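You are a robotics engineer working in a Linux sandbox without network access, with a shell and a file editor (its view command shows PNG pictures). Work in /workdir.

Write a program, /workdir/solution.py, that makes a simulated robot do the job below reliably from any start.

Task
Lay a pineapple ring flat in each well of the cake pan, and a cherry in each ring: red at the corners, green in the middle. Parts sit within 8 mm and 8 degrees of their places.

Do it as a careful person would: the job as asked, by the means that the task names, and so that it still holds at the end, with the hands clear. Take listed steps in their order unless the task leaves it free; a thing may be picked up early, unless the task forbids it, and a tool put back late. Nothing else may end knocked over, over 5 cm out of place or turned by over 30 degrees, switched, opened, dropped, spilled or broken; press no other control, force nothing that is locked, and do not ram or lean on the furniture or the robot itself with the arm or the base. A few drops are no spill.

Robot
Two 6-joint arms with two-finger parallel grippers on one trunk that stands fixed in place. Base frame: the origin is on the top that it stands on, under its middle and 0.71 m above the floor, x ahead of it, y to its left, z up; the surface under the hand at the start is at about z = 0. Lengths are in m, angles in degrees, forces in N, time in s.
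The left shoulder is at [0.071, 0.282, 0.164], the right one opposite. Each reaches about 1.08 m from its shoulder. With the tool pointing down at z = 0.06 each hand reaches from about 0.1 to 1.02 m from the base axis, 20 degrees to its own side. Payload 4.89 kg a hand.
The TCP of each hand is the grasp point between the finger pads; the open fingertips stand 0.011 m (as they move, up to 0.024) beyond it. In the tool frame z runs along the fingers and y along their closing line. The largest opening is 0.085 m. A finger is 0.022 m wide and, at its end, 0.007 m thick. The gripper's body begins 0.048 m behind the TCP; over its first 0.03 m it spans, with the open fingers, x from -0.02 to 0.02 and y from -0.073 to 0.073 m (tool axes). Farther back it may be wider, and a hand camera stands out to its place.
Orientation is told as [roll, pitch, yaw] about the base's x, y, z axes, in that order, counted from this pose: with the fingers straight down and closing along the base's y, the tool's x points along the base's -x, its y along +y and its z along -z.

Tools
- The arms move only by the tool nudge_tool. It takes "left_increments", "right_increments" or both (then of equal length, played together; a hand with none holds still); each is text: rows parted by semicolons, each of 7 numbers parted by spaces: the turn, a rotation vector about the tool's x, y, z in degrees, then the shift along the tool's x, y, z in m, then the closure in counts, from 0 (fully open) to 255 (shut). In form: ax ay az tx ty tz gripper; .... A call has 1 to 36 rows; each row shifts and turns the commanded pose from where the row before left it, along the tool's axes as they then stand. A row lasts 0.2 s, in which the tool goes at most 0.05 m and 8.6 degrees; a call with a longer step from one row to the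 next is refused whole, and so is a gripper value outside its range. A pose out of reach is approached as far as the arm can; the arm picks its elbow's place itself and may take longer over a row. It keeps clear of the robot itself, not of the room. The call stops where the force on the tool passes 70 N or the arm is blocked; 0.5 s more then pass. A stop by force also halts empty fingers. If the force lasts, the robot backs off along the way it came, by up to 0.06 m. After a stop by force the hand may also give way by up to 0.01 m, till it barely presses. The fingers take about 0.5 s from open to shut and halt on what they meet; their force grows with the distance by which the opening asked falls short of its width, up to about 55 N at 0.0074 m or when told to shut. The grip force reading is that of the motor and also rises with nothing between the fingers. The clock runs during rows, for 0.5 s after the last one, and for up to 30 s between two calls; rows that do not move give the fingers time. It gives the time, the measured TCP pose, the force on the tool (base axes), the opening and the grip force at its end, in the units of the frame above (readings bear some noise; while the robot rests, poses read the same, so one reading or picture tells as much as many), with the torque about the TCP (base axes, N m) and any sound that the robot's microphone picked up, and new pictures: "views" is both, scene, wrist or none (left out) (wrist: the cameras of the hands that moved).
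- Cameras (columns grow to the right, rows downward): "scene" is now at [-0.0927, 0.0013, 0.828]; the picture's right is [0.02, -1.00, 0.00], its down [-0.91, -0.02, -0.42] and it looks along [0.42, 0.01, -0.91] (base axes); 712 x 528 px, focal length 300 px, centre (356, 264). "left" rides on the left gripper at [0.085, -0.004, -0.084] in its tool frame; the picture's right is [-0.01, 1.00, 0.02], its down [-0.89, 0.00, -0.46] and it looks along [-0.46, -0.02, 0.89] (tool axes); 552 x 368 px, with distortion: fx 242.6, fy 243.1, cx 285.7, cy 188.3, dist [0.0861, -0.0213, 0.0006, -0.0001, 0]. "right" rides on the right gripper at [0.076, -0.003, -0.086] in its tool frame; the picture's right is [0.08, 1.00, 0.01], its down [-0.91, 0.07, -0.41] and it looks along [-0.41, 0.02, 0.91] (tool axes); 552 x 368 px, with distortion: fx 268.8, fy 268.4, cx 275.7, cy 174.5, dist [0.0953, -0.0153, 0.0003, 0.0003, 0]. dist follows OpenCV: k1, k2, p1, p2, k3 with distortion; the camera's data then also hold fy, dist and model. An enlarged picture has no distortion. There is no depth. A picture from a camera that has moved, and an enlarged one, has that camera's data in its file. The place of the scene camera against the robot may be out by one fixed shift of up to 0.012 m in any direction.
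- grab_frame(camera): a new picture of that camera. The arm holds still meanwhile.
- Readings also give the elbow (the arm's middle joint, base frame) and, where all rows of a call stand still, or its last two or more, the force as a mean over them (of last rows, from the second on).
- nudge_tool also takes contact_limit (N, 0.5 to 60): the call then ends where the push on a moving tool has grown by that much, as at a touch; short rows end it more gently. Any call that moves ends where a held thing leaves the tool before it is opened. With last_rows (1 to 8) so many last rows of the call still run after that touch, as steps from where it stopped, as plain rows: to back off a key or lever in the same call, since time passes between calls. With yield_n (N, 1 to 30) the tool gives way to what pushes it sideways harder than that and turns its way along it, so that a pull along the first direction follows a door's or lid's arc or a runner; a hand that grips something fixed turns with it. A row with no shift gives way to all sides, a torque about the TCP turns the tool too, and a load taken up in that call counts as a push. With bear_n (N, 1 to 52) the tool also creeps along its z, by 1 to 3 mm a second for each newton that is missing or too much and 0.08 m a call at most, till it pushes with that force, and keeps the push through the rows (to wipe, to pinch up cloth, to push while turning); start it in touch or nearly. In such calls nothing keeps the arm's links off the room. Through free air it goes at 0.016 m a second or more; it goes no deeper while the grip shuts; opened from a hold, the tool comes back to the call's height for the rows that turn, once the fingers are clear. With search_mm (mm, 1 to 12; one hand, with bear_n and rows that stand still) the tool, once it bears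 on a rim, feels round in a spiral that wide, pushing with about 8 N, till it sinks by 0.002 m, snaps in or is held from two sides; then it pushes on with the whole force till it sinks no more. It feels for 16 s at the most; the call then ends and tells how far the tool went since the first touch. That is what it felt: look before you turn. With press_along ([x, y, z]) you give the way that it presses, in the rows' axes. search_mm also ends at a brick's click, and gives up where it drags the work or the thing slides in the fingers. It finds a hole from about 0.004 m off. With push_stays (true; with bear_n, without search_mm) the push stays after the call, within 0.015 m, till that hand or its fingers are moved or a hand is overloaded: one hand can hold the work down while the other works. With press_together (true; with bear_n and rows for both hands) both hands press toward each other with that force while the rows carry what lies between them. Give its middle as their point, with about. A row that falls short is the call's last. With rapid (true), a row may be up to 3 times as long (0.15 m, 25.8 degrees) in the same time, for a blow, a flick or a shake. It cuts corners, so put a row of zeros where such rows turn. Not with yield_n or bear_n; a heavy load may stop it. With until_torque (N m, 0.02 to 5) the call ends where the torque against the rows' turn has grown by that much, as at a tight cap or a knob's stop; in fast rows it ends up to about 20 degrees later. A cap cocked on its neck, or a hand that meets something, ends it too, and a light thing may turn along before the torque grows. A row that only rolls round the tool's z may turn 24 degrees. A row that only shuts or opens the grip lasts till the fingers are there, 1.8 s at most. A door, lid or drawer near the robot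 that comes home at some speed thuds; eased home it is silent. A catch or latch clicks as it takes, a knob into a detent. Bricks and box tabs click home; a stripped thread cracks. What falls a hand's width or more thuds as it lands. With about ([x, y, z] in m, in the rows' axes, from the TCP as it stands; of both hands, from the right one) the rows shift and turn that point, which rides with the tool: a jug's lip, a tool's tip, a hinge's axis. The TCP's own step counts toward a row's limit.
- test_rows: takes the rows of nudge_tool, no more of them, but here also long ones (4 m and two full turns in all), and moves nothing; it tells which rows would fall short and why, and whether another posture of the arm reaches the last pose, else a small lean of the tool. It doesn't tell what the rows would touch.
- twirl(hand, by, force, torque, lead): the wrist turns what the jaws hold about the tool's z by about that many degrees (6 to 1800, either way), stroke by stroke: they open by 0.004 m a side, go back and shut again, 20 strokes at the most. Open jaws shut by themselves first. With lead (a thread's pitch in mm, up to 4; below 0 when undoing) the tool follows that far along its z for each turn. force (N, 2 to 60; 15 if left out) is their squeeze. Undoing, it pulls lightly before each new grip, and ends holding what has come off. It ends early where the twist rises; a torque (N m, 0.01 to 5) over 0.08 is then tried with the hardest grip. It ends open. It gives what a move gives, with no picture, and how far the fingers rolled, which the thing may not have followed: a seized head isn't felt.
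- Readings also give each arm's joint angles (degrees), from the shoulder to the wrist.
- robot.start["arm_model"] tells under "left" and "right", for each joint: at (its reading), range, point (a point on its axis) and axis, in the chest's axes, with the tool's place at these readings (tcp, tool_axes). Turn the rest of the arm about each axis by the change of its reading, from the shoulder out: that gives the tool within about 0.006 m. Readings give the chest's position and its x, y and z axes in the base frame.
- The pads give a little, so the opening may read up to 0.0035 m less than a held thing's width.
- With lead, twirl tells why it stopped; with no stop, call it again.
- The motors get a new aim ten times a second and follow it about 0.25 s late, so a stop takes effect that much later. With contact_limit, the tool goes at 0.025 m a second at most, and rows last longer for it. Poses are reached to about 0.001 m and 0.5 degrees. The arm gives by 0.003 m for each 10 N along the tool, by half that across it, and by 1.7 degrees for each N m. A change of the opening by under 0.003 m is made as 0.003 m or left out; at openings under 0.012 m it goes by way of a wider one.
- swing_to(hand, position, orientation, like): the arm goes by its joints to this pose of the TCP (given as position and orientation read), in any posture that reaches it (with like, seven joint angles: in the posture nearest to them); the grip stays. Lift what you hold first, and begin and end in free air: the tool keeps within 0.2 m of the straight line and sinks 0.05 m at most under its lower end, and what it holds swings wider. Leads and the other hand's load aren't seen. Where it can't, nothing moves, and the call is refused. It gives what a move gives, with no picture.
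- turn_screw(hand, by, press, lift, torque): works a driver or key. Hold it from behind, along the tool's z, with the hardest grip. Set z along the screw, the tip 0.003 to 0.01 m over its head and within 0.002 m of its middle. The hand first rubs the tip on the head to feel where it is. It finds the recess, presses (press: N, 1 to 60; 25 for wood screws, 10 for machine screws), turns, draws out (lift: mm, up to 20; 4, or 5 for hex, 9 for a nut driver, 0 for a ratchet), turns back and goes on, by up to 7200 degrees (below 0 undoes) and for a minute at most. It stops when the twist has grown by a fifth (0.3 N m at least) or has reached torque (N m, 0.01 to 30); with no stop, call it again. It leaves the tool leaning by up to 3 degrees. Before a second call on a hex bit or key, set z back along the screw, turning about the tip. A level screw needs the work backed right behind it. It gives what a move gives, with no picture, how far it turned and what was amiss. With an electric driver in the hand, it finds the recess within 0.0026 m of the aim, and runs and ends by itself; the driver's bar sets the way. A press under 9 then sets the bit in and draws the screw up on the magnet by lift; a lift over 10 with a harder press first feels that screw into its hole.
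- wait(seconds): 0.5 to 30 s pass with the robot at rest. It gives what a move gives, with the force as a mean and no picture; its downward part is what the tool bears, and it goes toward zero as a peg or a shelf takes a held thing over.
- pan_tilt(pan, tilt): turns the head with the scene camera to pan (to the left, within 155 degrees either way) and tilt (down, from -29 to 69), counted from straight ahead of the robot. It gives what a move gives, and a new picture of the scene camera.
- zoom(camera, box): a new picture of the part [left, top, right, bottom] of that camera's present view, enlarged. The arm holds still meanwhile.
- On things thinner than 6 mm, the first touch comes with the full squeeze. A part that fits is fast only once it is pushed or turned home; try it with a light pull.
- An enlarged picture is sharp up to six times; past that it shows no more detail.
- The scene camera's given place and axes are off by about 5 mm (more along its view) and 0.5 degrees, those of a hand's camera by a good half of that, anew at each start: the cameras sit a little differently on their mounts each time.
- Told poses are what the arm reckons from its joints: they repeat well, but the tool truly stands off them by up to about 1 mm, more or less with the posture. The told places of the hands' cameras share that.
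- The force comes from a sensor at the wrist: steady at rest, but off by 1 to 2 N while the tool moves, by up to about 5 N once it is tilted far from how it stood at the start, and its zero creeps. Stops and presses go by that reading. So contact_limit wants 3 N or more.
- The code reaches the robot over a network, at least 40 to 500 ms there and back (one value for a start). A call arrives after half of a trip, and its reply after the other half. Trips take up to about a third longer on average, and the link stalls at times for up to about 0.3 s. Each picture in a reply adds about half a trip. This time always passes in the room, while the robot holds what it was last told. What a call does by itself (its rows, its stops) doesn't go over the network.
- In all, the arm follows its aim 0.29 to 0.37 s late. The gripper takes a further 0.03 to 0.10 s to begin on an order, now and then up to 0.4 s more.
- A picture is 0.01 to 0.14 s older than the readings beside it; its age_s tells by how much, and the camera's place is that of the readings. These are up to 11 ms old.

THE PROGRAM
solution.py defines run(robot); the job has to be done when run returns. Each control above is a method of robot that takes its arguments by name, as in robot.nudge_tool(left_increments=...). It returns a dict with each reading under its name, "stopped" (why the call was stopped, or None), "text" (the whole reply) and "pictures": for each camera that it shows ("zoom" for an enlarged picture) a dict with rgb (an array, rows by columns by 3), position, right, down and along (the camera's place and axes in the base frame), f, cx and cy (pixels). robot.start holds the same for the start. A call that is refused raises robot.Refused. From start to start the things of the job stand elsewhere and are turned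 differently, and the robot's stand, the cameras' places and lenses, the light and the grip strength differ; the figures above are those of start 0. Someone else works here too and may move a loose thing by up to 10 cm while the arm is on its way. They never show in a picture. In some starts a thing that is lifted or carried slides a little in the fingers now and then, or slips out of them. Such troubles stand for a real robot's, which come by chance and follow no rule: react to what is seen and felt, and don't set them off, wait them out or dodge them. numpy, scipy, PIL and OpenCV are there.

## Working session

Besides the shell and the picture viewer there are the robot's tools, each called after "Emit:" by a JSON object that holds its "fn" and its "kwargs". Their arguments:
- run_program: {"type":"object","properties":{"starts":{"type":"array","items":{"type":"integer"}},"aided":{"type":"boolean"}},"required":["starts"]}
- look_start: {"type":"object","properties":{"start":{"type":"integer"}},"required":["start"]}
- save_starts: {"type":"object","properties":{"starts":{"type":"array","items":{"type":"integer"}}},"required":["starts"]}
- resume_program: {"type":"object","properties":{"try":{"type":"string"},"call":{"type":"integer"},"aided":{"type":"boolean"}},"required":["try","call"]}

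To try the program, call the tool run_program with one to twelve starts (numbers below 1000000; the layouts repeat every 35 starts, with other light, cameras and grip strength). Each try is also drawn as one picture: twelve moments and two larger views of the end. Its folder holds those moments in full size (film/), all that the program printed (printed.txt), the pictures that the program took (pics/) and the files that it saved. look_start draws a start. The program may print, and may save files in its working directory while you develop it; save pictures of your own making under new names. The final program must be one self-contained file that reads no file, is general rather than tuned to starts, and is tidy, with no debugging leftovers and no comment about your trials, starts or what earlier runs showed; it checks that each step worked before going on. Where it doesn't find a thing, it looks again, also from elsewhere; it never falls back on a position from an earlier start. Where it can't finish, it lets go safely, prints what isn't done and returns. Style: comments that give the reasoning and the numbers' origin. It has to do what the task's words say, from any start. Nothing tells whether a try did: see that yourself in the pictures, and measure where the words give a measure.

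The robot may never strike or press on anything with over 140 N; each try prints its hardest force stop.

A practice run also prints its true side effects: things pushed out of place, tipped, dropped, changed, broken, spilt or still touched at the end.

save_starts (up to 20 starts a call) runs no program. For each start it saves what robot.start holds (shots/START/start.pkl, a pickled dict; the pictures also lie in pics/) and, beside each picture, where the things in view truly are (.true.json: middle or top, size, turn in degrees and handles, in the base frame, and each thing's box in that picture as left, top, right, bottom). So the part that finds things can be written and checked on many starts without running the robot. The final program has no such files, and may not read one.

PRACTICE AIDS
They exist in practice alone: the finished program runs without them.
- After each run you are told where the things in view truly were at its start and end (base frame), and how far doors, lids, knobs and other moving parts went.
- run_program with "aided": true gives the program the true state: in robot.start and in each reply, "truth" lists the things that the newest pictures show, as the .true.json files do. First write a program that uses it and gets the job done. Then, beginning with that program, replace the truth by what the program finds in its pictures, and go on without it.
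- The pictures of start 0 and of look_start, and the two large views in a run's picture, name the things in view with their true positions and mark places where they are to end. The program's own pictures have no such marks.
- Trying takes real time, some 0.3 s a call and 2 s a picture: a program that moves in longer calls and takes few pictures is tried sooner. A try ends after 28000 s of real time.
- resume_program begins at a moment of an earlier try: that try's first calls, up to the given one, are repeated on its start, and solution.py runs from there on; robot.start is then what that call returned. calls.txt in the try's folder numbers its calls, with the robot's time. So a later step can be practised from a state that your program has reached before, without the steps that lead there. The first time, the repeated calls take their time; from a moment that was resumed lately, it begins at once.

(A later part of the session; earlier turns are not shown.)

```bash
cd /workdir/my; cat zz_debug.py; echo ------; cat lib.py; echo ------; cat data.py; echo -----; cat t9.py; ls ../runs; cat ../runs/011_start0/dbg.txt | head -80
```

```text
import pickle as _pk, time as _time, traceback as _tb
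_run = run
def run(robot):
    out=open('dbg.txt','w'); log=[]; st={'truth':[], 'tests':0,'clock':0}
    def say(*a): print('%6.1f'%st['clock'],*a,file=out,flush=True)
    f=lambda v,k=1e3,n=1:np.round(np.asarray(v,float)*k,n).tolist()
    class R:
        start=robot.start; Refused=robot.Refused
        def __getattr__(s,name):
            def call(**k):
                r=getattr(robot,name)(**k)
                if name=='test_rows':
                    st['tests']+=1
                    if 'fall short' in r['text']: say('  test:',r['text'][:150].replace('\n',' '))
                    return r
                st['clock']=r.get('clock',st['clock'])
                if r.get('stopped'): say('  STOP',r['stopped'])
                if 'sound' in r.get('text','') or 'thud' in r.get('text',''): say('  SOUND',[l for l in r['text'].split('\n') if 'sound' in l or 'thud' in l])
                if r.get('pictures'):
                    st['truth']=r.get('truth') or []
                    q=dict(r); q['pictures']={c:{a:b for a,b in p.items() if a!='rgb'} for c,p in r['pictures'].items()}; log.append(q)
                return r
            return call
    def terr(p):
        T=[t for t in st['truth'] if t['name']==NAMES[p.kind]]
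        if not T: return ''
        t=min(T,key=lambda t:np.linalg.norm(p.place-t['centre'])); return 'err %s ttilt %s'%(f(p.place-t['centre']),t['tilt'])
    def show(p): return '%s %s r%.1f h%.1f tilt%.1f s%.2f %s'%(p.kind,f(p.place),p.radius*1e3,p.height*1e3,p.tilt,p.support,terr(p))
    def perr(p):
        T=[t for t in st['truth'] if 'pan' in t['name']]
        return 'pan %s yaw%.1f pitch%.1f'%(f(p.centre),p.yaw,p.pitch*1e3)+(' err %s'%f(p.centre-[*T[0]['centre'][:2],T[0]['foot_top_z'][1]]) if T else '')
    undo=[]
    def wrap(cls,name,after):
        if not hasattr(cls,name): return
        old=getattr(cls,name); undo.append((cls,name,old))
        def new(s,*a,**k):
            if cls is Job: st['job']=s
            try: r=old(s,*a,**k)
            except Trouble as e: say('TROUBLE in',name,'pic',len(log)-1,e); raise
            after(s,a,r); return r
        setattr(cls,name,new)
    wrap(Job,'calibrate_camera',lambda s,a,r:say('cal',a[0].name,f(a[0].mount_error),perr(r)))
    wrap(Job,'take_stock',lambda s,a,r:say('stock depth %.1f'%(s.depth*1e3),perr(s.pan),[round(float(d),3) for n,d in s.room.edges],*['\n        '+show(p)+' seat %s'%s.seat_of(p) for p in s.parts]))
    wrap(Job,'plan',lambda s,a,r:say('PLAN',a[0].kind,'well',a[1],r[0].name,'take',f(r[1][-1],1,3),'lay',f(r[2],1),'zmax %.2f'%r[1][1:,2].max(),'tests',st['tests']))
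    wrap(Job,'find_again',lambda s,a,r:say('  seen pic',len(log)-1,show(r)))
    wrap(Job,'grip',lambda s,a,r:say('  grip',a[0].read('width'),a[0].read('grasp_force'),a[0].read('contact_force'),f(list(s.squeeze.values()))))
    wrap(Job,'take',lambda s,a,r:say('  took',show(r[0]),'in hand',f(r[1])))
    wrap(Job,'look_with_load',lambda s,a,r:say('  held pic',len(log)-1,show(s.held),'in hand',f(r[0]),'F',a[0].read('grasp_force'),perr(s.pan)))
    wrap(Job,'lay',lambda s,a,r:say('  laid',show(s.parts[-1]),'off %.1f'%(1e3*apart(s.pan.wells,s.parts[-1].place).min()),'seat',s.seat_of(s.parts[-1])))
    t0=_time.process_time(); t1=_time.time()
    try: _run(R())
    except Exception: say(_tb.format_exc()); raise
    finally:
        for c,n,o in undo: setattr(c,n,o)
        j=st.get('job'); say('cpu %.0f wall %.0f pics %d'%(_time.process_time()-t0,_time.time()-t1,len(log)))
        start={k:v for k,v in robot.start.items() if k!='pictures'}
        _pk.dump(dict(start=start,log=log,mount={a.name:a.mount_error for a in j.arms} if j else None,pan=j.pan.values if j and j.pan else None,room=(j.room.edges,j.room.taken) if j and j.room else None),open('dbg.pkl','wb'))
------
import glob
for _f in sorted(glob.glob('/workdir/my/p[0-9]_*.py')): exec(compile(open(_f).read(),_f,'exec'))
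from data import *
import time
np.set_printoptions(precision=2,suppress=True,linewidth=170)
class Fake:
    def __init__(s,start): s.start=start
def views_of(log,hand,tag,arm=None):
    arm=arm or Arm(Fake(log[0][2]),hand); out=[]
    for t,h,r in log:
        if t==tag and hand in r['pictures']:
            arm.reply=r; out.append(View(r['pictures'][hand],arm))
    return arm,out
def draw(view,parts,k=1):
    im=cv2.resize(view.picture['rgb'],None,fx=k,fy=k,interpolation=cv2.INTER_CUBIC)
    for _,P,_,vis in parts:
        for p,v in zip((view.project(P)+.5)*k-.5,vis):
            if v: cv2.circle(im,tuple(np.rint(p).astype(int).tolist()),0 if k<2 else 1,(0,255,255),-1)
    return im
def run_views(d):
    """All wrist views of a debug run, corrected, as list of dict hand->View, plus the log."""
    D=pickle.load(open(f'/workdir/runs/{d}/dbg.pkl','rb'))
    F=sorted(glob.glob(f'/workdir/runs/{d}/pics/*.png'),key=lambda f:int(f.split('/')[-1].split('_')[0])); N=sorted({int(f.split('/')[-1].split('_')[0]) for f in F})[1:]
    arms={h:Arm(Fake(D['start']),h) for h in ('left','right')}
    def get(i,h=None):
        r=D['log'][i]; h=h or list(r['pictures'])[0]
        p=dict(r['pictures'][h],rgb=cv2.imread(f'/workdir/runs/{d}/pics/{N[i]:03d}_{h}.png')[...,::-1].copy())
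        if h not in arms: return View(p)
        arms[h].reply=r; arms[h].mount_error=D['mount'][h]; return View(p,arms[h])
    return D,get
------
import pickle,glob,json,numpy as np,cv2
def logs(pattern='008'):
    for f in sorted(glob.glob(f'/workdir/runs/{pattern}_start*/log.pkl'),key=lambda f:int(f.split('start')[1].split('/')[0])):
        yield int(f.split('start')[1].split('/')[0]),pickle.load(open(f,'rb'))
def truth(log):
    T={}
    for _,_,r in log:
        t=r.get('truth') or []
        for a in (t['things'] if isinstance(t,dict) else t): T[a['name'],tuple(a['centre'])]=a
    return list(T.values())
def grid(a,cols,path='/workdir/my/a.png',scale=1):
    a=[np.ascontiguousarray(np.clip(i if i.ndim==3 else np.dstack([i]*3),0,255).astype(np.uint8)) for i in a]
    H=max(i.shape[0] for i in a);W=max(i.shape[1] for i in a)
    a=[np.pad(i,((0,H-i.shape[0]),(0,W-i.shape[1]),(0,0))) for i in a]
    while len(a)%cols: a.append(a[0]*0)
    g=np.vstack([np.hstack(a[i:i+cols]) for i in range(0,len(a),cols)])[...,::-1]
    cv2.imwrite(path,cv2.resize(g,None,fx=scale,fy=scale,interpolation=cv2.INTER_AREA if scale<1 else cv2.INTER_CUBIC))
-----
from lib import *
D,get=run_views('011_start0')
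V=[get(i,'left') for i in range(0,25) if 'left' in D['log'][i]['pictures']]
for c in ([.392,.345],[.383,.439],[.3,.431],[.216,.424]):
    def outline(v):
        out=[]
        for view in V:
            for r,z,sg in ((v[2],v[3],1),(v[4],v[5],-1)):
                P,T,O=circle(np.r_[v[:2],z],r,48); s=view.position-P; wall=sg*.013*(s*O).sum(1)/(s*s).sum(1)
                out.append((view,P,T,(wall<.003)&view.shows(view.project(P))))
        return out
    v,s=fit_outline(outline,[*c,.0295,.016,.012,.016],[.003]*6); print(v*1e3,s,'true top 16.4')
002_start1
004_start0
006_start0
007_start0
008_start0
008_start19
008_start2
008_start25
008_start29
008_start3
008_start7
008_start9
009_start25
010_start25
011_start0
012_start0
013_start0
013_start19
014_start0
014_start2
014_start29
014_start3
014_start35
014_start7
014_start70
014_start9
015_start0
015_start35
015_start7
015_start70
015_start9
  46.0 cal right [-3.7, 0.5, 1.0, -4.9, 0.4, 1.6] pan [281.0, 27.3, 32.0] yaw97.4 pitch97.2 err [0.0, 0.3, -0.0]
  68.3 cal left [0.7, 1.1, 5.0, 4.1, 4.8, 2.7] pan [281.1, 27.2, 32.0] yaw97.4 pitch97.5 err [0.1, 0.2, 0.0]
  68.3 stock depth 29.1 pan [281.1, 27.3, 32.0] yaw97.4 pitch97.3 err [0.1, 0.3, -0.0] [0.559, 0.679, 0.565] 
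        ring [392.4, 345.5, 8.0] r29.8 h13.1 tilt0.0 s1.00 err [0.4, 0.5, -2.0] ttilt 0 seat None 
        ring [300.3, 431.5, 8.0] r29.7 h13.1 tilt0.0 s1.00 err [0.3, 0.5, -2.0] ttilt 0 seat None 
        ring [384.2, 438.7, 8.9] r29.8 h13.1 tilt0.0 s0.99 err [1.2, -0.3, -1.1] ttilt 0 seat None 
        ring [308.7, 337.9, 7.5] r29.8 h13.1 tilt0.0 s0.99 err [0.7, -0.1, -2.5] ttilt 0 seat None 
        ring [224.9, 330.4, 7.7] r29.6 h13.1 tilt0.0 s1.00 err [0.9, 0.4, -2.3] ttilt 0 seat None 
        ring [216.7, 423.5, 8.6] r29.7 h13.1 tilt0.0 s0.99 err [0.7, -0.5, -1.4] ttilt 0 seat None 
        red [279.8, -243.9, 13.6] r9.8 h19.2 tilt0.0 s1.00 err [-0.2, 1.1, 0.6] ttilt 0 seat None 
        red [323.5, -250.1, 13.3] r9.8 h19.2 tilt0.0 s1.00 err [0.5, 0.9, 0.3] ttilt 0 seat None 
        red [284.5, -343.8, 13.6] r9.8 h19.2 tilt0.0 s0.98 err [0.5, 1.2, 0.6] ttilt 0 seat None 
        red [233.7, -306.0, 13.5] r9.6 h19.2 tilt0.0 s1.00 err [-0.3, 1.0, 0.5] ttilt 0 seat None 
        green [239.6, -212.0, 13.1] r10.0 h19.2 tilt0.0 s1.00 err [0.6, -0.0, 0.1] ttilt 0 seat None 
        green [208.4, -279.2, 13.3] r10.0 h19.2 tilt0.0 s1.00 err [0.4, 0.8, 0.3] ttilt 0 seat None
  68.3 PLAN ring well 1 left take [0.225, 0.33, 0.085, -30.0, 20.0] lay [-30.0, 20.0] zmax 0.09 tests 11
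  81.8   seen pic 13 ring [224.8, 330.2, 7.7] r30.1 h12.9 tilt0.0 s1.00 err [0.8, 0.2, -2.3] ttilt 0
  84.1   seen pic 14 ring [224.7, 330.0, 7.7] r30.3 h12.9 tilt0.0 s0.86 err [0.7, 0.0, -2.3] ttilt 0
  88.6   grip 0.0576 4.7 [-0.7 -0.5  1.5] [2.1, 1.2]
  91.0   took ring [224.7, 330.1, 8.0] r30.2 h12.9 tilt0.0 s0.93 err [0.7, 0.1, -2.0] ttilt 0 in hand [-6.0, 0.0, 18.0]
  95.7   held pic 15 ring [246.2, -75.9, 73.4] r30.2 h12.9 tilt4.3 s0.67 err [1.2, -0.9, -1.6] ttilt 1 in hand [-5.5, 0.0, 12.8] F 5.6 pan [280.7, 26.6, 32.0] yaw97.3 pitch97.3 err [-0.3, -0.4, -0.0]
  97.8   held pic 16 ring [244.3, -75.2, 47.5] r30.2 h12.9 tilt2.0 s0.72 err [0.3, -0.2, -0.5] ttilt 1 in hand [-4.5, 0.0, 12.0] F 4.9 pan [280.5, 26.7, 32.0] yaw97.5 pitch97.3 err [-0.5, -0.3, -0.0]
 106.2   seen pic 17 ring [244.0, -75.9, 9.4] r29.6 h12.9 tilt0.0 s1.00 err [0.0, 0.1, -0.6] ttilt 0
 106.2   laid ring [244.4, -76.1, 8.4] r29.6 h12.9 tilt2.0 s1.00 err [0.4, -0.1, -1.6] ttilt 0 off 0.4 seat 1
 106.2 PLAN ring well 0 left take [0.309, 0.338, 0.084, -30.0, 10.0] lay [-30.0, 10.0] zmax 0.09 tests 14
 110.6   seen pic 18 ring [308.6, 337.4, 7.5] r30.2 h12.9 tilt0.0 s0.96 err [0.6, -0.6, -2.5] ttilt 0
 112.9   seen pic 19 ring [308.8, 337.4, 7.5] r30.3 h12.9 tilt0.0 s0.90 err [0.8, -0.6, -2.5] ttilt 0
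 117.4   grip 0.0573 4.2 [-0.4  0.   0.6] [2.2, 1.2]
 119.8   took ring [308.4, 337.6, 8.3] r30.1 h12.9 tilt0.0 s0.94 err [0.4, -0.4, -1.7] ttilt 0 in hand [-3.2, -0.0, 17.3]
 124.5   held pic 20 ring [342.4, -63.8, 72.0] r30.1 h12.9 tilt2.9 s0.64 err [1.4, -0.8, -1.0] ttilt 0 in hand [-3.9, 0.0, 13.7] F 4.3 pan [281.2, 26.9, 32.0] yaw97.4 pitch97.3 err [0.2, -0.1, -0.0]
 126.6   held pic 21 ring [341.3, -63.0, 47.6] r30.1 h12.9 tilt2.5 s0.61 err [1.3, -0.0, -0.4] ttilt 0 in hand [-3.3, 0.0, 13.4] F 3.9 pan [281.4, 27.0, 32.0] yaw97.4 pitch97.3 err [0.4, 0.0, -0.0]
 135.1   seen pic 22 ring [341.6, -62.8, 9.4] r29.6 h12.9 tilt0.0 s1.00 err [-0.4, 0.2, -0.6] ttilt 0
 135.1   laid ring [341.9, -62.9, 8.7] r29.6 h12.9 tilt1.5 s1.00 err [-0.1, 0.1, -1.3] ttilt 0 off 0.6 seat 0
 135.1 PLAN ring well 3 left take [0.392, 0.345, 0.085, -30.0, 0.0] lay [-30.0, 0.0] zmax 0.09 tests 17
 139.4   seen pic 23 ring [392.0, 344.9, 8.0] r30.2 h12.9 tilt0.0 s0.94 err [0.0, -0.1, -2.0] ttilt 0
 141.7   seen pic 24 ring [392.3, 345.2, 8.0] r30.1 h12.9 tilt0.0 s0.78 err [0.3, 0.2, -2.0] ttilt 0
 155.6 TROUBLE in grip pic 24 the fingers found no pineapple ring
 155.6 TROUBLE in take pic 24 the fingers found no pineapple ring
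 179.7 stock depth 29.1 pan [281.7, 27.9, 32.0] yaw97.3 pitch97.3 err [0.7, 0.9, -0.0] [0.559, 0.679, 0.565] 
        ring [342.2, -62.6, 9.3] r29.8 h12.9 tilt0.0 s1.00 err [0.2, 0.4, -0.7] ttilt 0 seat 0 
        ring [244.7, -75.7, 9.4] r29.7 h12.9 tilt0.0 s0.99 err [0.7, 0.3, -0.6] ttilt 0 seat 1 
        ring [392.4, 345.5, 7.9] r29.8 h12.9 tilt0.0 s0.97 err [0.4, 0.5, -2.1] ttilt 0 seat None 
        ring [384.1, 439.2, 7.6] r29.9 h12.9 tilt0.0 s0.99 err [1.1, 0.2, -2.4] ttilt 0 seat None 
        ring [300.3, 431.6, 7.8] r29.8 h12.9 tilt0.0 s1.00 err [1.3, 0.6, -2.2] ttilt 0 seat None 
        ring [216.6, 423.8, 8.6] r29.6 h12.9 tilt0.0 s0.98 err [0.6, -0.2, -1.4] ttilt 0 seat None 
        red [323.8, -250.2, 12.2] r9.8 h18.9 tilt0.0 s0.98 err [0.8, 0.8, -0.8] ttilt 0 seat None 
        red [279.9, -244.0, 13.3] r9.8 h18.9 tilt0.0 s1.00 err [-0.1, 1.0, 0.3] ttilt 0 seat None 
        red [233.6, -305.8, 13.3] r9.6 h18.9 tilt0.0 s1.00 err [-0.4, 1.2, 0.3] ttilt 0 seat None 
        red [284.6, -343.9, 13.2] r9.8 h18.9 tilt0.0 s1.00 err [0.6, 1.1, 0.2] ttilt 0 seat None 
        green [239.6, -211.9, 13.1] r9.9 h18.9 tilt0.0 s1.00 err [0.6, 0.1, 0.1] ttilt 0 seat None 
        green [208.1, -279.2, 12.5] r9.8 h18.9 tilt0.0 s0.99 err [0.1, 0.8, -0.5] ttilt 0 seat None
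 179.7 PLAN ring well 3 left take [0.392, 0.346, 0.085, -30.0, 0.0] lay [-30.0, 0.0] zmax 0.32 tests 20
 193.7   seen pic 30 ring [392.2, 345.2, 7.9] r30.2 h13.0 tilt0.0 s0.91 err [0.2, 0.2, -2.1] ttilt 0
 196.0   seen pic 31 ring [392.7, 345.2, 7.9] r30.3 h13.0 tilt0.0 s0.76 err [0.7, 0.2, -2.1] ttilt 0
 210.2 TROUBLE in grip pic 31 the fingers found no pineapple ring
 210.2 TROUBLE in take pic 31 the fingers found no pineapple ring
 234.4 stock depth 28.9 pan [281.5, 27.7, 32.0] yaw97.3 pitch97.3 err [0.5, 0.7, -0.0] [0.559, 0.679, 0.565] 
        ring [342.2, -62.5, 9.4] r29.7 h13.0 tilt0.0 s0.99 err [0.2, 0.5, -0.6] ttilt 0 seat 0 
        ring [244.6, -75.7, 9.5] r29.7 h13.0 tilt0.0 s0.90 err [0.6, 0.3, -0.5] ttilt 0 seat 1 
        ring [392.4, 345.5, 8.3] r29.8 h13.0 tilt0.0 s1.00 err [0.4, 0.5, -1.7] ttilt 0 seat None 
        ring [384.2, 439.1, 8.3] r29.8 h13.0 tilt0.0 s1.00 err [1.2, 0.1, -1.7] ttilt 0 seat None 
        ring [300.3, 430.6, 9.7] r29.6 h13.0 tilt0.0 s1.00 err [1.3, -0.4, -0.3] ttilt 0 seat None 
        ring [216.6, 423.8, 8.2] r29.7 h13.0 tilt0.0 s1.00 err [0.6, -0.2, -1.8] ttilt 0 seat None 
        red [323.7, -250.1, 12.8] r9.9 h18.9 tilt0.0 s1.00 err [0.7, 0.9, -0.2] ttilt 0 seat None 
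        red [279.9, -243.9, 13.5] r9.9 h18.9 tilt0.0 s1.00 err [-0.1, 1.1, 0.5] ttilt 0 seat None 
        red [233.7, -306.3, 12.0] r9.7 h18.9 tilt0.0 s0.99 err [-0.3, 0.7, -1.0] ttilt 0 seat None 
        red [284.6, -343.7, 13.5] r9.9 h18.9 tilt0.0 s0.97 err [0.6, 1.3, 0.5] ttilt 0 seat None 
        green [239.7, -212.1, 13.1] r10.0 h18.9 tilt0.0 s1.00 err [0.7, -0.1, 0.1] ttilt 0 seat None 
        green [208.2, -279.3, 13.2] r10.0 h18.9 tilt0.0 s1.00 err [0.2, 0.7, 0.2] ttilt 0 seat None
 234.4 PLAN ring well 3 left take [0.392, 0.345, 0.085, -30.0, 0.0] lay [-30.0, 0.0] zmax 0.32 tests 23
 247.9   seen pic 37 ring [392.0, 345.0, 8.3] r30.1 h12.8 tilt0.0 s0.93 err [0.0, -0.0, -1.7] ttilt 0
 250.2   seen pic 38 ring [392.2, 345.3, 8.3] r30.1 h12.8 tilt0.0 s0.77 err [0.2, 0.3, -1.7] ttilt 0
 260.7   grip 0.0555 10.6 [0.3 0.  0.1] [2.3, 1.2]
 263.1   took ring [392.4, 345.0, 8.0] r30.2 h12.8 tilt0.0 s0.84 err [0.4, 0.0, -2.0] ttilt 0 in hand [-1.3, -0.0, 16.5]
 267.6   held pic 39 ring [236.4, 19.7, 73.2] r30.2 h12.8 tilt2.2 s0.74 err [2.4, -2.3, -0.8] ttilt 1 in hand [-3.7, -0.0, 12.4] F 10.7 pan [281.0, 26.8, 32.0] yaw97.3 pitch97.3 err [-0.0, -0.2, -0.0]
 269.7   held pic 40 ring [232.1, 20.1, 47.2] r30.2 h12.8 tilt2.1 s0.77 err [2.1, -1.9, -0.8] ttilt 1 in hand [-3.2, -0.0, 12.2] F 11.3 pan [280.9, 26.8, 32.0] yaw97.2 pitch97.3 err [-0.1, -0.2, -0.0]
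 277.9   seen pic 41 ring [230.5, 21.9, 9.5] r29.7 h12.8 tilt0.0 s0.94 err [-0.5, -0.1, -0.5] ttilt 0
 277.9   laid ring [231.1, 21.6, 8.2] r29.7 h12.8 tilt2.2 s1.00 err [0.1, -0.4, -1.8] ttilt 0 off 1.7 seat 3
 277.9 PLAN ring well 2 left take [0.219, 0.422, 0.086, -30.0, 30.0] lay [-75.0, 30.0] zmax 0.09 tests 26
 282.1   seen pic 42 ring [215.9, 423.9, 8.2] r29.9 h12.8 tilt0.0 s0.93 err [-0.1, -0.1, -1.8] ttilt 0
```

View /workdir/start0/pics/000_scene.png

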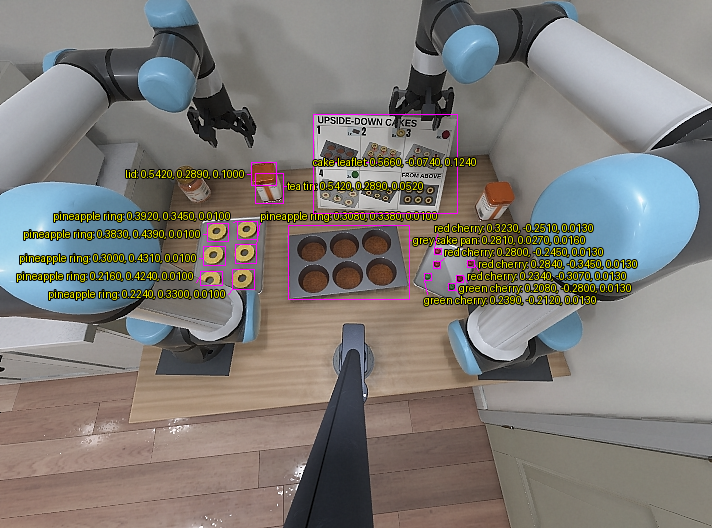

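```bash
cd /workdir; cat solution.py | tail -70; for s in 0 70 9; do echo == $s; head -c 2500 runs/015_start$s/printed.txt; done
```

```text
    def move(self, way, stride=0.04, opening=None, look=False, **options):
        """Move along a way. Returns why the call stopped early, or None."""
        if opening is not None:
            self.counts = int(np.clip(round((WIDEST - opening) / PER_COUNT), 0, 255))
        poses = self.steps(way, stride)
        # Rows at rest let the arm, which lags 0.37 s, settle before the picture.
        poses += [poses[-1] if poses else self.pose] * 2
        while poses:
            part, poses = poses[:36], poses[36:]
            views = "wrist" if look and not poses else "none"
            reply = self.robot.nudge_tool(**{f"{self.name}_increments": self.rows(part)}, views=views, **options)
            self.note(reply, part[-1])
            if reply["stopped"]:
                return reply["stopped"]
        return None

    def follow(self, way, **options):
        """Move along a way on which nothing should stop the arm."""
        if stopped := self.move(way, **options):
            raise Trouble(stopped)

    def can_follow(self, way):
        """Ask the robot whether the arm gets along this way without meeting itself."""
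        poses = self.steps(way, stride=0.3, turn=80)[:36]
        if not poses:
            return True
        try:
            return "fall short" not in self.robot.test_rows(**{f"{self.name}_increments": self.rows(poses)})["text"]
        except self.robot.Refused:
            return False


def move_together(arms, ways, views="none"):
    """Both arms follow their ways in the same calls."""
    steps = [arm.steps(way) for arm, way in zip(arms, ways)]
    count = max(map(len, steps)) + 2
    steps = [poses + [np.array(way[-1], float)] * (count - len(poses)) for poses, way in zip(steps, ways)]
    for first in range(0, count, 36):
        parts = [poses[first:first + 36] for poses in steps]
        rows = {f"{arm.name}_increments": arm.rows(part) for arm, part in zip(arms, parts)}
        reply = arms[0].robot.nudge_tool(**rows, views=views if first + 36 >= count else "none")
        for arm, part in zip(arms, parts):
            arm.note(reply, part[-1])
        if reply["stopped"]:
            raise Trouble(reply["stopped"])
    return reply
def run(robot):
    arms=[Arm(robot,'left'),Arm(robot,'right')]; a=arms[1]
    a.move([np.r_[a.pose[:2],0.35,a.pose[3:]],np.array([0.45,-0.22,0.36,0,0])],look=True)
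    T=a.reply['truth']; o=open('dbg.txt','w')
    G=lambda cs:robot.nudge_tool(right_increments='; '.join('0 0 0 0 0 0 %d'%x for x in cs))
    G([150,150]); print('steps',[round((WIDEST-G([c,c])['right_width'])/PER_COUNT) for c in range(152,176,2)],file=o)
    print('single',[round((WIDEST-G([120,120,150,150,150+d,150+d])['right_width'])/PER_COUNT) for d in (3,5,7,9,10)],file=o)
    print('ramp',[round((WIDEST-G([120,120,150,150]+list(range(150,150+d+1))+[150+d])['right_width'])/PER_COUNT) for d in (6,12,15)],file=o)
    P=sorted([t for t in T if 'cherry' in t['name']],key=lambda t:-np.hypot(*(np.array(t['centre'][:2])-a.base[:2])))[:3]
    for k,t in enumerate(P):
        w=np.mean(t['size'][:2]); bite=(.006,.0025,.0025)[k]
        for _ in range(2):
            p=np.r_[t['centre'][:2],t['centre'][2]-bite+tip_reach(w),45,0]
            a.move([raised(p,.12)]*(_==0)+[raised(p,.025)],opening=w+.01,look=_==0)
            if _==0: t=min([u for u in a.reply['truth'] if u['name']==t['name']],key=lambda u:np.hypot(*np.subtract(u['centre'],t['centre'])[:2]))
        a.move([p],stride=.005); out=[]
        c0=round((WIDEST-w+.0005)/PER_COUNT)
        for c in range(c0,c0+13):
            d=(11,11,30)[k]
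            r=G([c-40,c-d,c-d,c,c] if k<2 else [c-d,c-d,c,c])
            out.append('%.1f/%.1f'%((w-r['right_width'])*1e3,r['right_grasp_force'])+('STOP' if r['stopped'] else ''))
            if r['stopped'] and r['right_grasp_force']<1 and c>c0+2: break
        print('%.1f:'%(1e3*(w-WIDEST+PER_COUNT*c0)),' '.join(out),file=o,flush=True)
        a.move([],opening=w+.008); a.move([raised(p,.02)],look=True); a.move([raised(p,.12)])
== 0
== 70
== 9
```

```bash
cd /workdir; for s in 0 35 7 70 9; do echo == $s; cat runs/015_start$s/dbg.txt | tail -3; done;  for s in 0 2 29 3 35 7 70 9; do echo == $s; cat runs/014_start$s/dbg.txt | tail -4 | cut -c1-260; done
```

```text
== 0
0.4: 0.1/0.2 1.0/1.4 0.4/0.9 1.0/2.3 2.2/6.5 1.3/2.9 2.8/0.1STOP
0.4: 1.0/0.0 1.0/0.0 1.0/0.0 2.2/0.1 2.2/0.1 2.2/0.0 2.8/0.1 2.8/0.1 2.8/0.1 3.7/0.1 3.7/0.0 3.7/0.1 4.9/0.0
0.4: 0.1/2.0 0.1/0.8 0.1/3.8 0.4/3.8 0.4/4.3 0.4/4.9 2.2/0.0STOP
== 35
0.4: 0.6/0.7 0.6/0.2 0.6/2.3 1.3/11.8 1.8/14.0 1.3/6.5 1.3/8.6 1.3/8.8 1.8/0.1STOP
0.4: 0.6/1.5 0.6/1.7 0.6/1.7 0.9/4.0 1.3/6.2 1.3/7.1 1.3/8.5 1.3/9.0 1.3/9.9 1.8/17.9 3.2/5.4 3.2/6.6 3.7/8.6
0.4: 0.1/4.3 -0.3/2.8 0.1/4.8 0.1/7.1 0.1/7.2 2.5/0.4STOP
== 7
0.4: 0.4/0.9 0.2/0.7 0.9/1.8 0.4/1.3 0.9/2.9 1.4/4.2 1.7/4.7 1.7/5.8 1.7/5.2 1.7/6.7 3.3/0.4STOP
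0.4: 0.2/0.5 0.2/0.4 0.9/1.1 0.9/0.7 1.4/2.6 1.4/4.2 1.7/4.3 1.7/5.1 1.7/5.4 2.1/5.1 3.3/7.1 3.3/7.3 3.8/7.6
0.4: 0.2/0.0 0.9/0.5 0.9/0.3 1.4/1.9 1.4/1.1 1.7/2.7 1.7/4.0 1.7/4.4 1.7/5.4 2.9/6.7 3.3/0.2STOP
== 70
0.4: 0.0/0.3 0.5/2.3 0.5/0.6 1.0/2.6 1.0/2.7 1.0/3.2 1.3/0.1STOP
0.4: 0.0/0.0 1.3/0.0 1.3/0.0 1.3/0.1 2.0/0.1 2.0/0.0 2.0/0.1 3.2/0.0 3.2/0.1 3.2/0.0 4.0/0.1 4.0/0.0 4.0/0.0
0.4: -0.3/2.0 1.0/0.1STOP 1.3/0.0 1.3/0.1 2.0/0.0 2.0/0.0 2.0/0.1 3.0/0.8 2.5/0.8 3.0/2.4 3.2/3.3 3.2/3.2 4.0/0.1STOP
== 9
0.4: 0.1/0.1 1.0/0.9 1.0/0.1 1.0/0.7 1.0/0.5 1.4/2.7 1.4/2.7 1.4/3.1 1.4/3.2 1.7/6.4 1.7/6.4 2.0/6.9 2.0/6.8
0.4: 0.1/1.9 0.1/2.3 0.4/2.4 0.4/3.5 0.4/3.4 0.4/3.9 1.0/5.7 1.0/6.8 1.0/6.5 1.0/7.7 1.0/9.0 1.0/8.3 1.4/9.3
0.4: 0.1/2.0 0.1/2.6 0.1/2.5 0.1/3.0 0.4/3.3 0.4/4.3 0.4/5.5 1.0/6.2 1.0/6.4 1.0/7.2 1.0/7.2 1.0/9.3 1.0/10.7
== 0
red cherry [0.323, -0.251, 0.013] [0.021, 0.02, 0.019] first squeeze -0.2: -0.8/0.0 0.1/0.7 0.1/0.0 0.4/0.8 1.0/1.7 1.0/3.2 1.0/2.7 1.3/3.5 1.3/3.7 1.6/3.8 1.6/4.7 2.2/6.2 4.6/0.1STOP 4.0/0.0 4.0/0.2
red cherry [0.28, -0.245, 0.013] [0.021, 0.02, 0.019] first squeeze -0.2: 0.1/0.1 0.1/0.0 0.1/0.0 1.0/1.6 0.4/1.6 1.0/2.7 1.0/1.3 1.3/2.8 1.3/4.0 1.6/4.4 1.6/4.6 2.2/6.7 2.2/6.0 2.5/7.4 3.4/8.5
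== 2
red cherry [0.332, -0.352, 0.01] [0.018, 0.018, 0.018] first squeeze -0.4: 0.1/0.0 0.1/0.1 0.1/1.3 0.1/1.7 0.1/2.0 0.4/4.1 0.4/4.6 0.7/6.2 0.7/6.2 0.7/7.5 1.4/11.9 0.7/10.3 1.4/12.5 1.4/13.7 1.4/13.3
green cherry [0.303, -0.322, 0.01] [0.018, 0.018, 0.018] first squeeze -0.4: 0.1/0.0 0.1/0.0 0.4/0.1 0.1/0.1 1.4/0.1 1.4/0.1 1.4/0.0 2.3/0.1 2.3/0.1 2.3/0.1 3.3/0.0 3.3/0.0 3.3/0.1 4.6/0.1 4.6/0.1
== 29
red cherry [0.335, -0.249, 0.003] [0.02, 0.019, 0.018] first squeeze -0.2: 0.1/0.0 0.1/0.0 0.1/1.5 0.4/2.9 0.4/3.8 0.4/3.9 0.8/6.3 0.4/5.1 0.8/8.5 0.8/10.9 0.8/11.0 1.1/13.5 1.1/13.4 1.1/14.7 1.1/18.5
green cherry [0.306, -0.283, 0.003] [0.02, 0.019, 0.018] first squeeze -0.2: -0.7/1.1 -0.7/0.5 0.1/2.4 0.1/4.0 0.1/4.8 0.1/4.7 0.1/6.1 0.4/9.8 0.4/10.5 0.8/13.4 0.4/11.2 0.8/13.0 0.8/17.4 0.8/18.2 0.8/18.7
== 3
red cherry [0.338, -0.312, 0.003] [0.021, 0.02, 0.017] first squeeze -0.2: -0.7/0.1 0.2/0.7 0.2/1.1 0.2/1.9 0.2/2.4 0.5/5.0STOP 0.2/2.0STOP 0.5/5.4 0.5/5.3 0.5/5.5 0.5/5.9 0.9/7.1 0.9/8.6 0.9/8.7 0.9/11.2
red cherry [0.306, -0.258, 0.003] [0.021, 0.02, 0.017] first squeeze -0.2: 0.2/0.0 0.2/0.1 0.5/0.9 0.5/0.3 0.5/1.3 0.9/1.6 0.9/2.1 0.9/2.3STOP 1.2/4.7 1.2/5.4 0.9/4.5 1.2/6.4 1.2/7.4 1.2/8.2 1.2/8.6
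== 35
red cherry [0.323, -0.251, 0.013] [0.021, 0.02, 0.019] first squeeze -0.2: 0.1/0.1 0.1/0.1 0.6/1.1 0.1/0.5 0.6/0.9 0.6/2.0 0.9/5.1 1.3/6.6 1.3/7.9 3.0/0.3STOP 3.2/0.1 3.2/0.1 4.2/0.0 4.2/0.2 4.9/0.2
red cherry [0.28, -0.245, 0.013] [0.021, 0.02, 0.019] first squeeze -0.2: 0.1/0.0 0.1/0.0 0.6/1.2 0.6/0.7 0.9/3.3 0.6/2.1 0.9/4.5 1.3/6.7 1.3/8.1 1.3/9.1 1.8/16.5 1.8/12.0 1.8/16.2 1.8/17.3 1.8/16.9
== 7
red cherry [0.369, -0.233, 0.01] [0.023, 0.022, 0.021] first squeeze -0.2: -0.3/0.2 0.2/0.6 0.4/0.9 0.4/1.0 1.7/6.8 0.9/1.8 2.1/7.1 1.4/2.0 1.7/3.3 2.6/0.2STOP 3.3/0.1 3.8/0.1 4.1/0.0 3.8/0.1 4.5/0.0
green cherry [0.377, -0.297, 0.01] [0.023, 0.022, 0.021] first squeeze -0.2: -0.3/0.0 -0.3/0.0 0.4/0.0 0.4/0.1 0.9/0.1 1.7/0.1 1.7/0.1 1.7/0.1 2.9/0.0 2.9/0.0 2.9/0.1 2.9/0.1 4.1/0.0 4.1/0.0 4.1/0.2
== 70
red cherry [0.323, -0.251, 0.013] [0.021, 0.02, 0.019] first squeeze -0.2: 0.0/0.1 0.0/0.0 0.5/1.5 0.0/1.0 0.5/1.5 1.3/0.0STOP 1.3/0.0 2.5/0.1 2.0/0.1 3.0/0.1 3.0/0.1 3.2/1.0 3.0/0.2 3.2/1.4 4.5/0.1STOP
red cherry [0.28, -0.245, 0.013] [0.021, 0.02, 0.019] first squeeze -0.2: -0.8/0.0 0.0/0.1 0.0/0.5 0.5/1.7 0.5/1.1 0.5/1.8 1.0/3.0 2.0/0.1STOP 2.0/0.0 3.0/0.3 3.0/0.2 3.2/1.3 3.0/0.6 4.5/0.1STOP 4.0/0.7
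== 9
red cherry [0.405, -0.329, 0.01] [0.023, 0.022, 0.019] first squeeze -0.2: 0.1/0.0 0.4/0.0 0.4/0.0 0.4/0.1 1.0/1.3 1.0/0.8 1.0/2.2 2.4/0.1STOP 2.4/0.1 2.4/0.0 3.4/0.0 3.4/0.1 3.7/0.1 4.0/1.0 3.7/0.6
red cherry [0.365, -0.373, 0.01] [0.023, 0.022, 0.019] first squeeze -0.2: -0.3/0.3 -0.3/0.3 0.1/1.4 0.1/2.3 0.4/3.3 0.4/3.8 0.4/3.8 0.4/3.4 1.0/5.3 1.0/7.1 1.0/6.6 1.0/7.5 1.0/7.4 1.4/9.9 1.4/10.4
```

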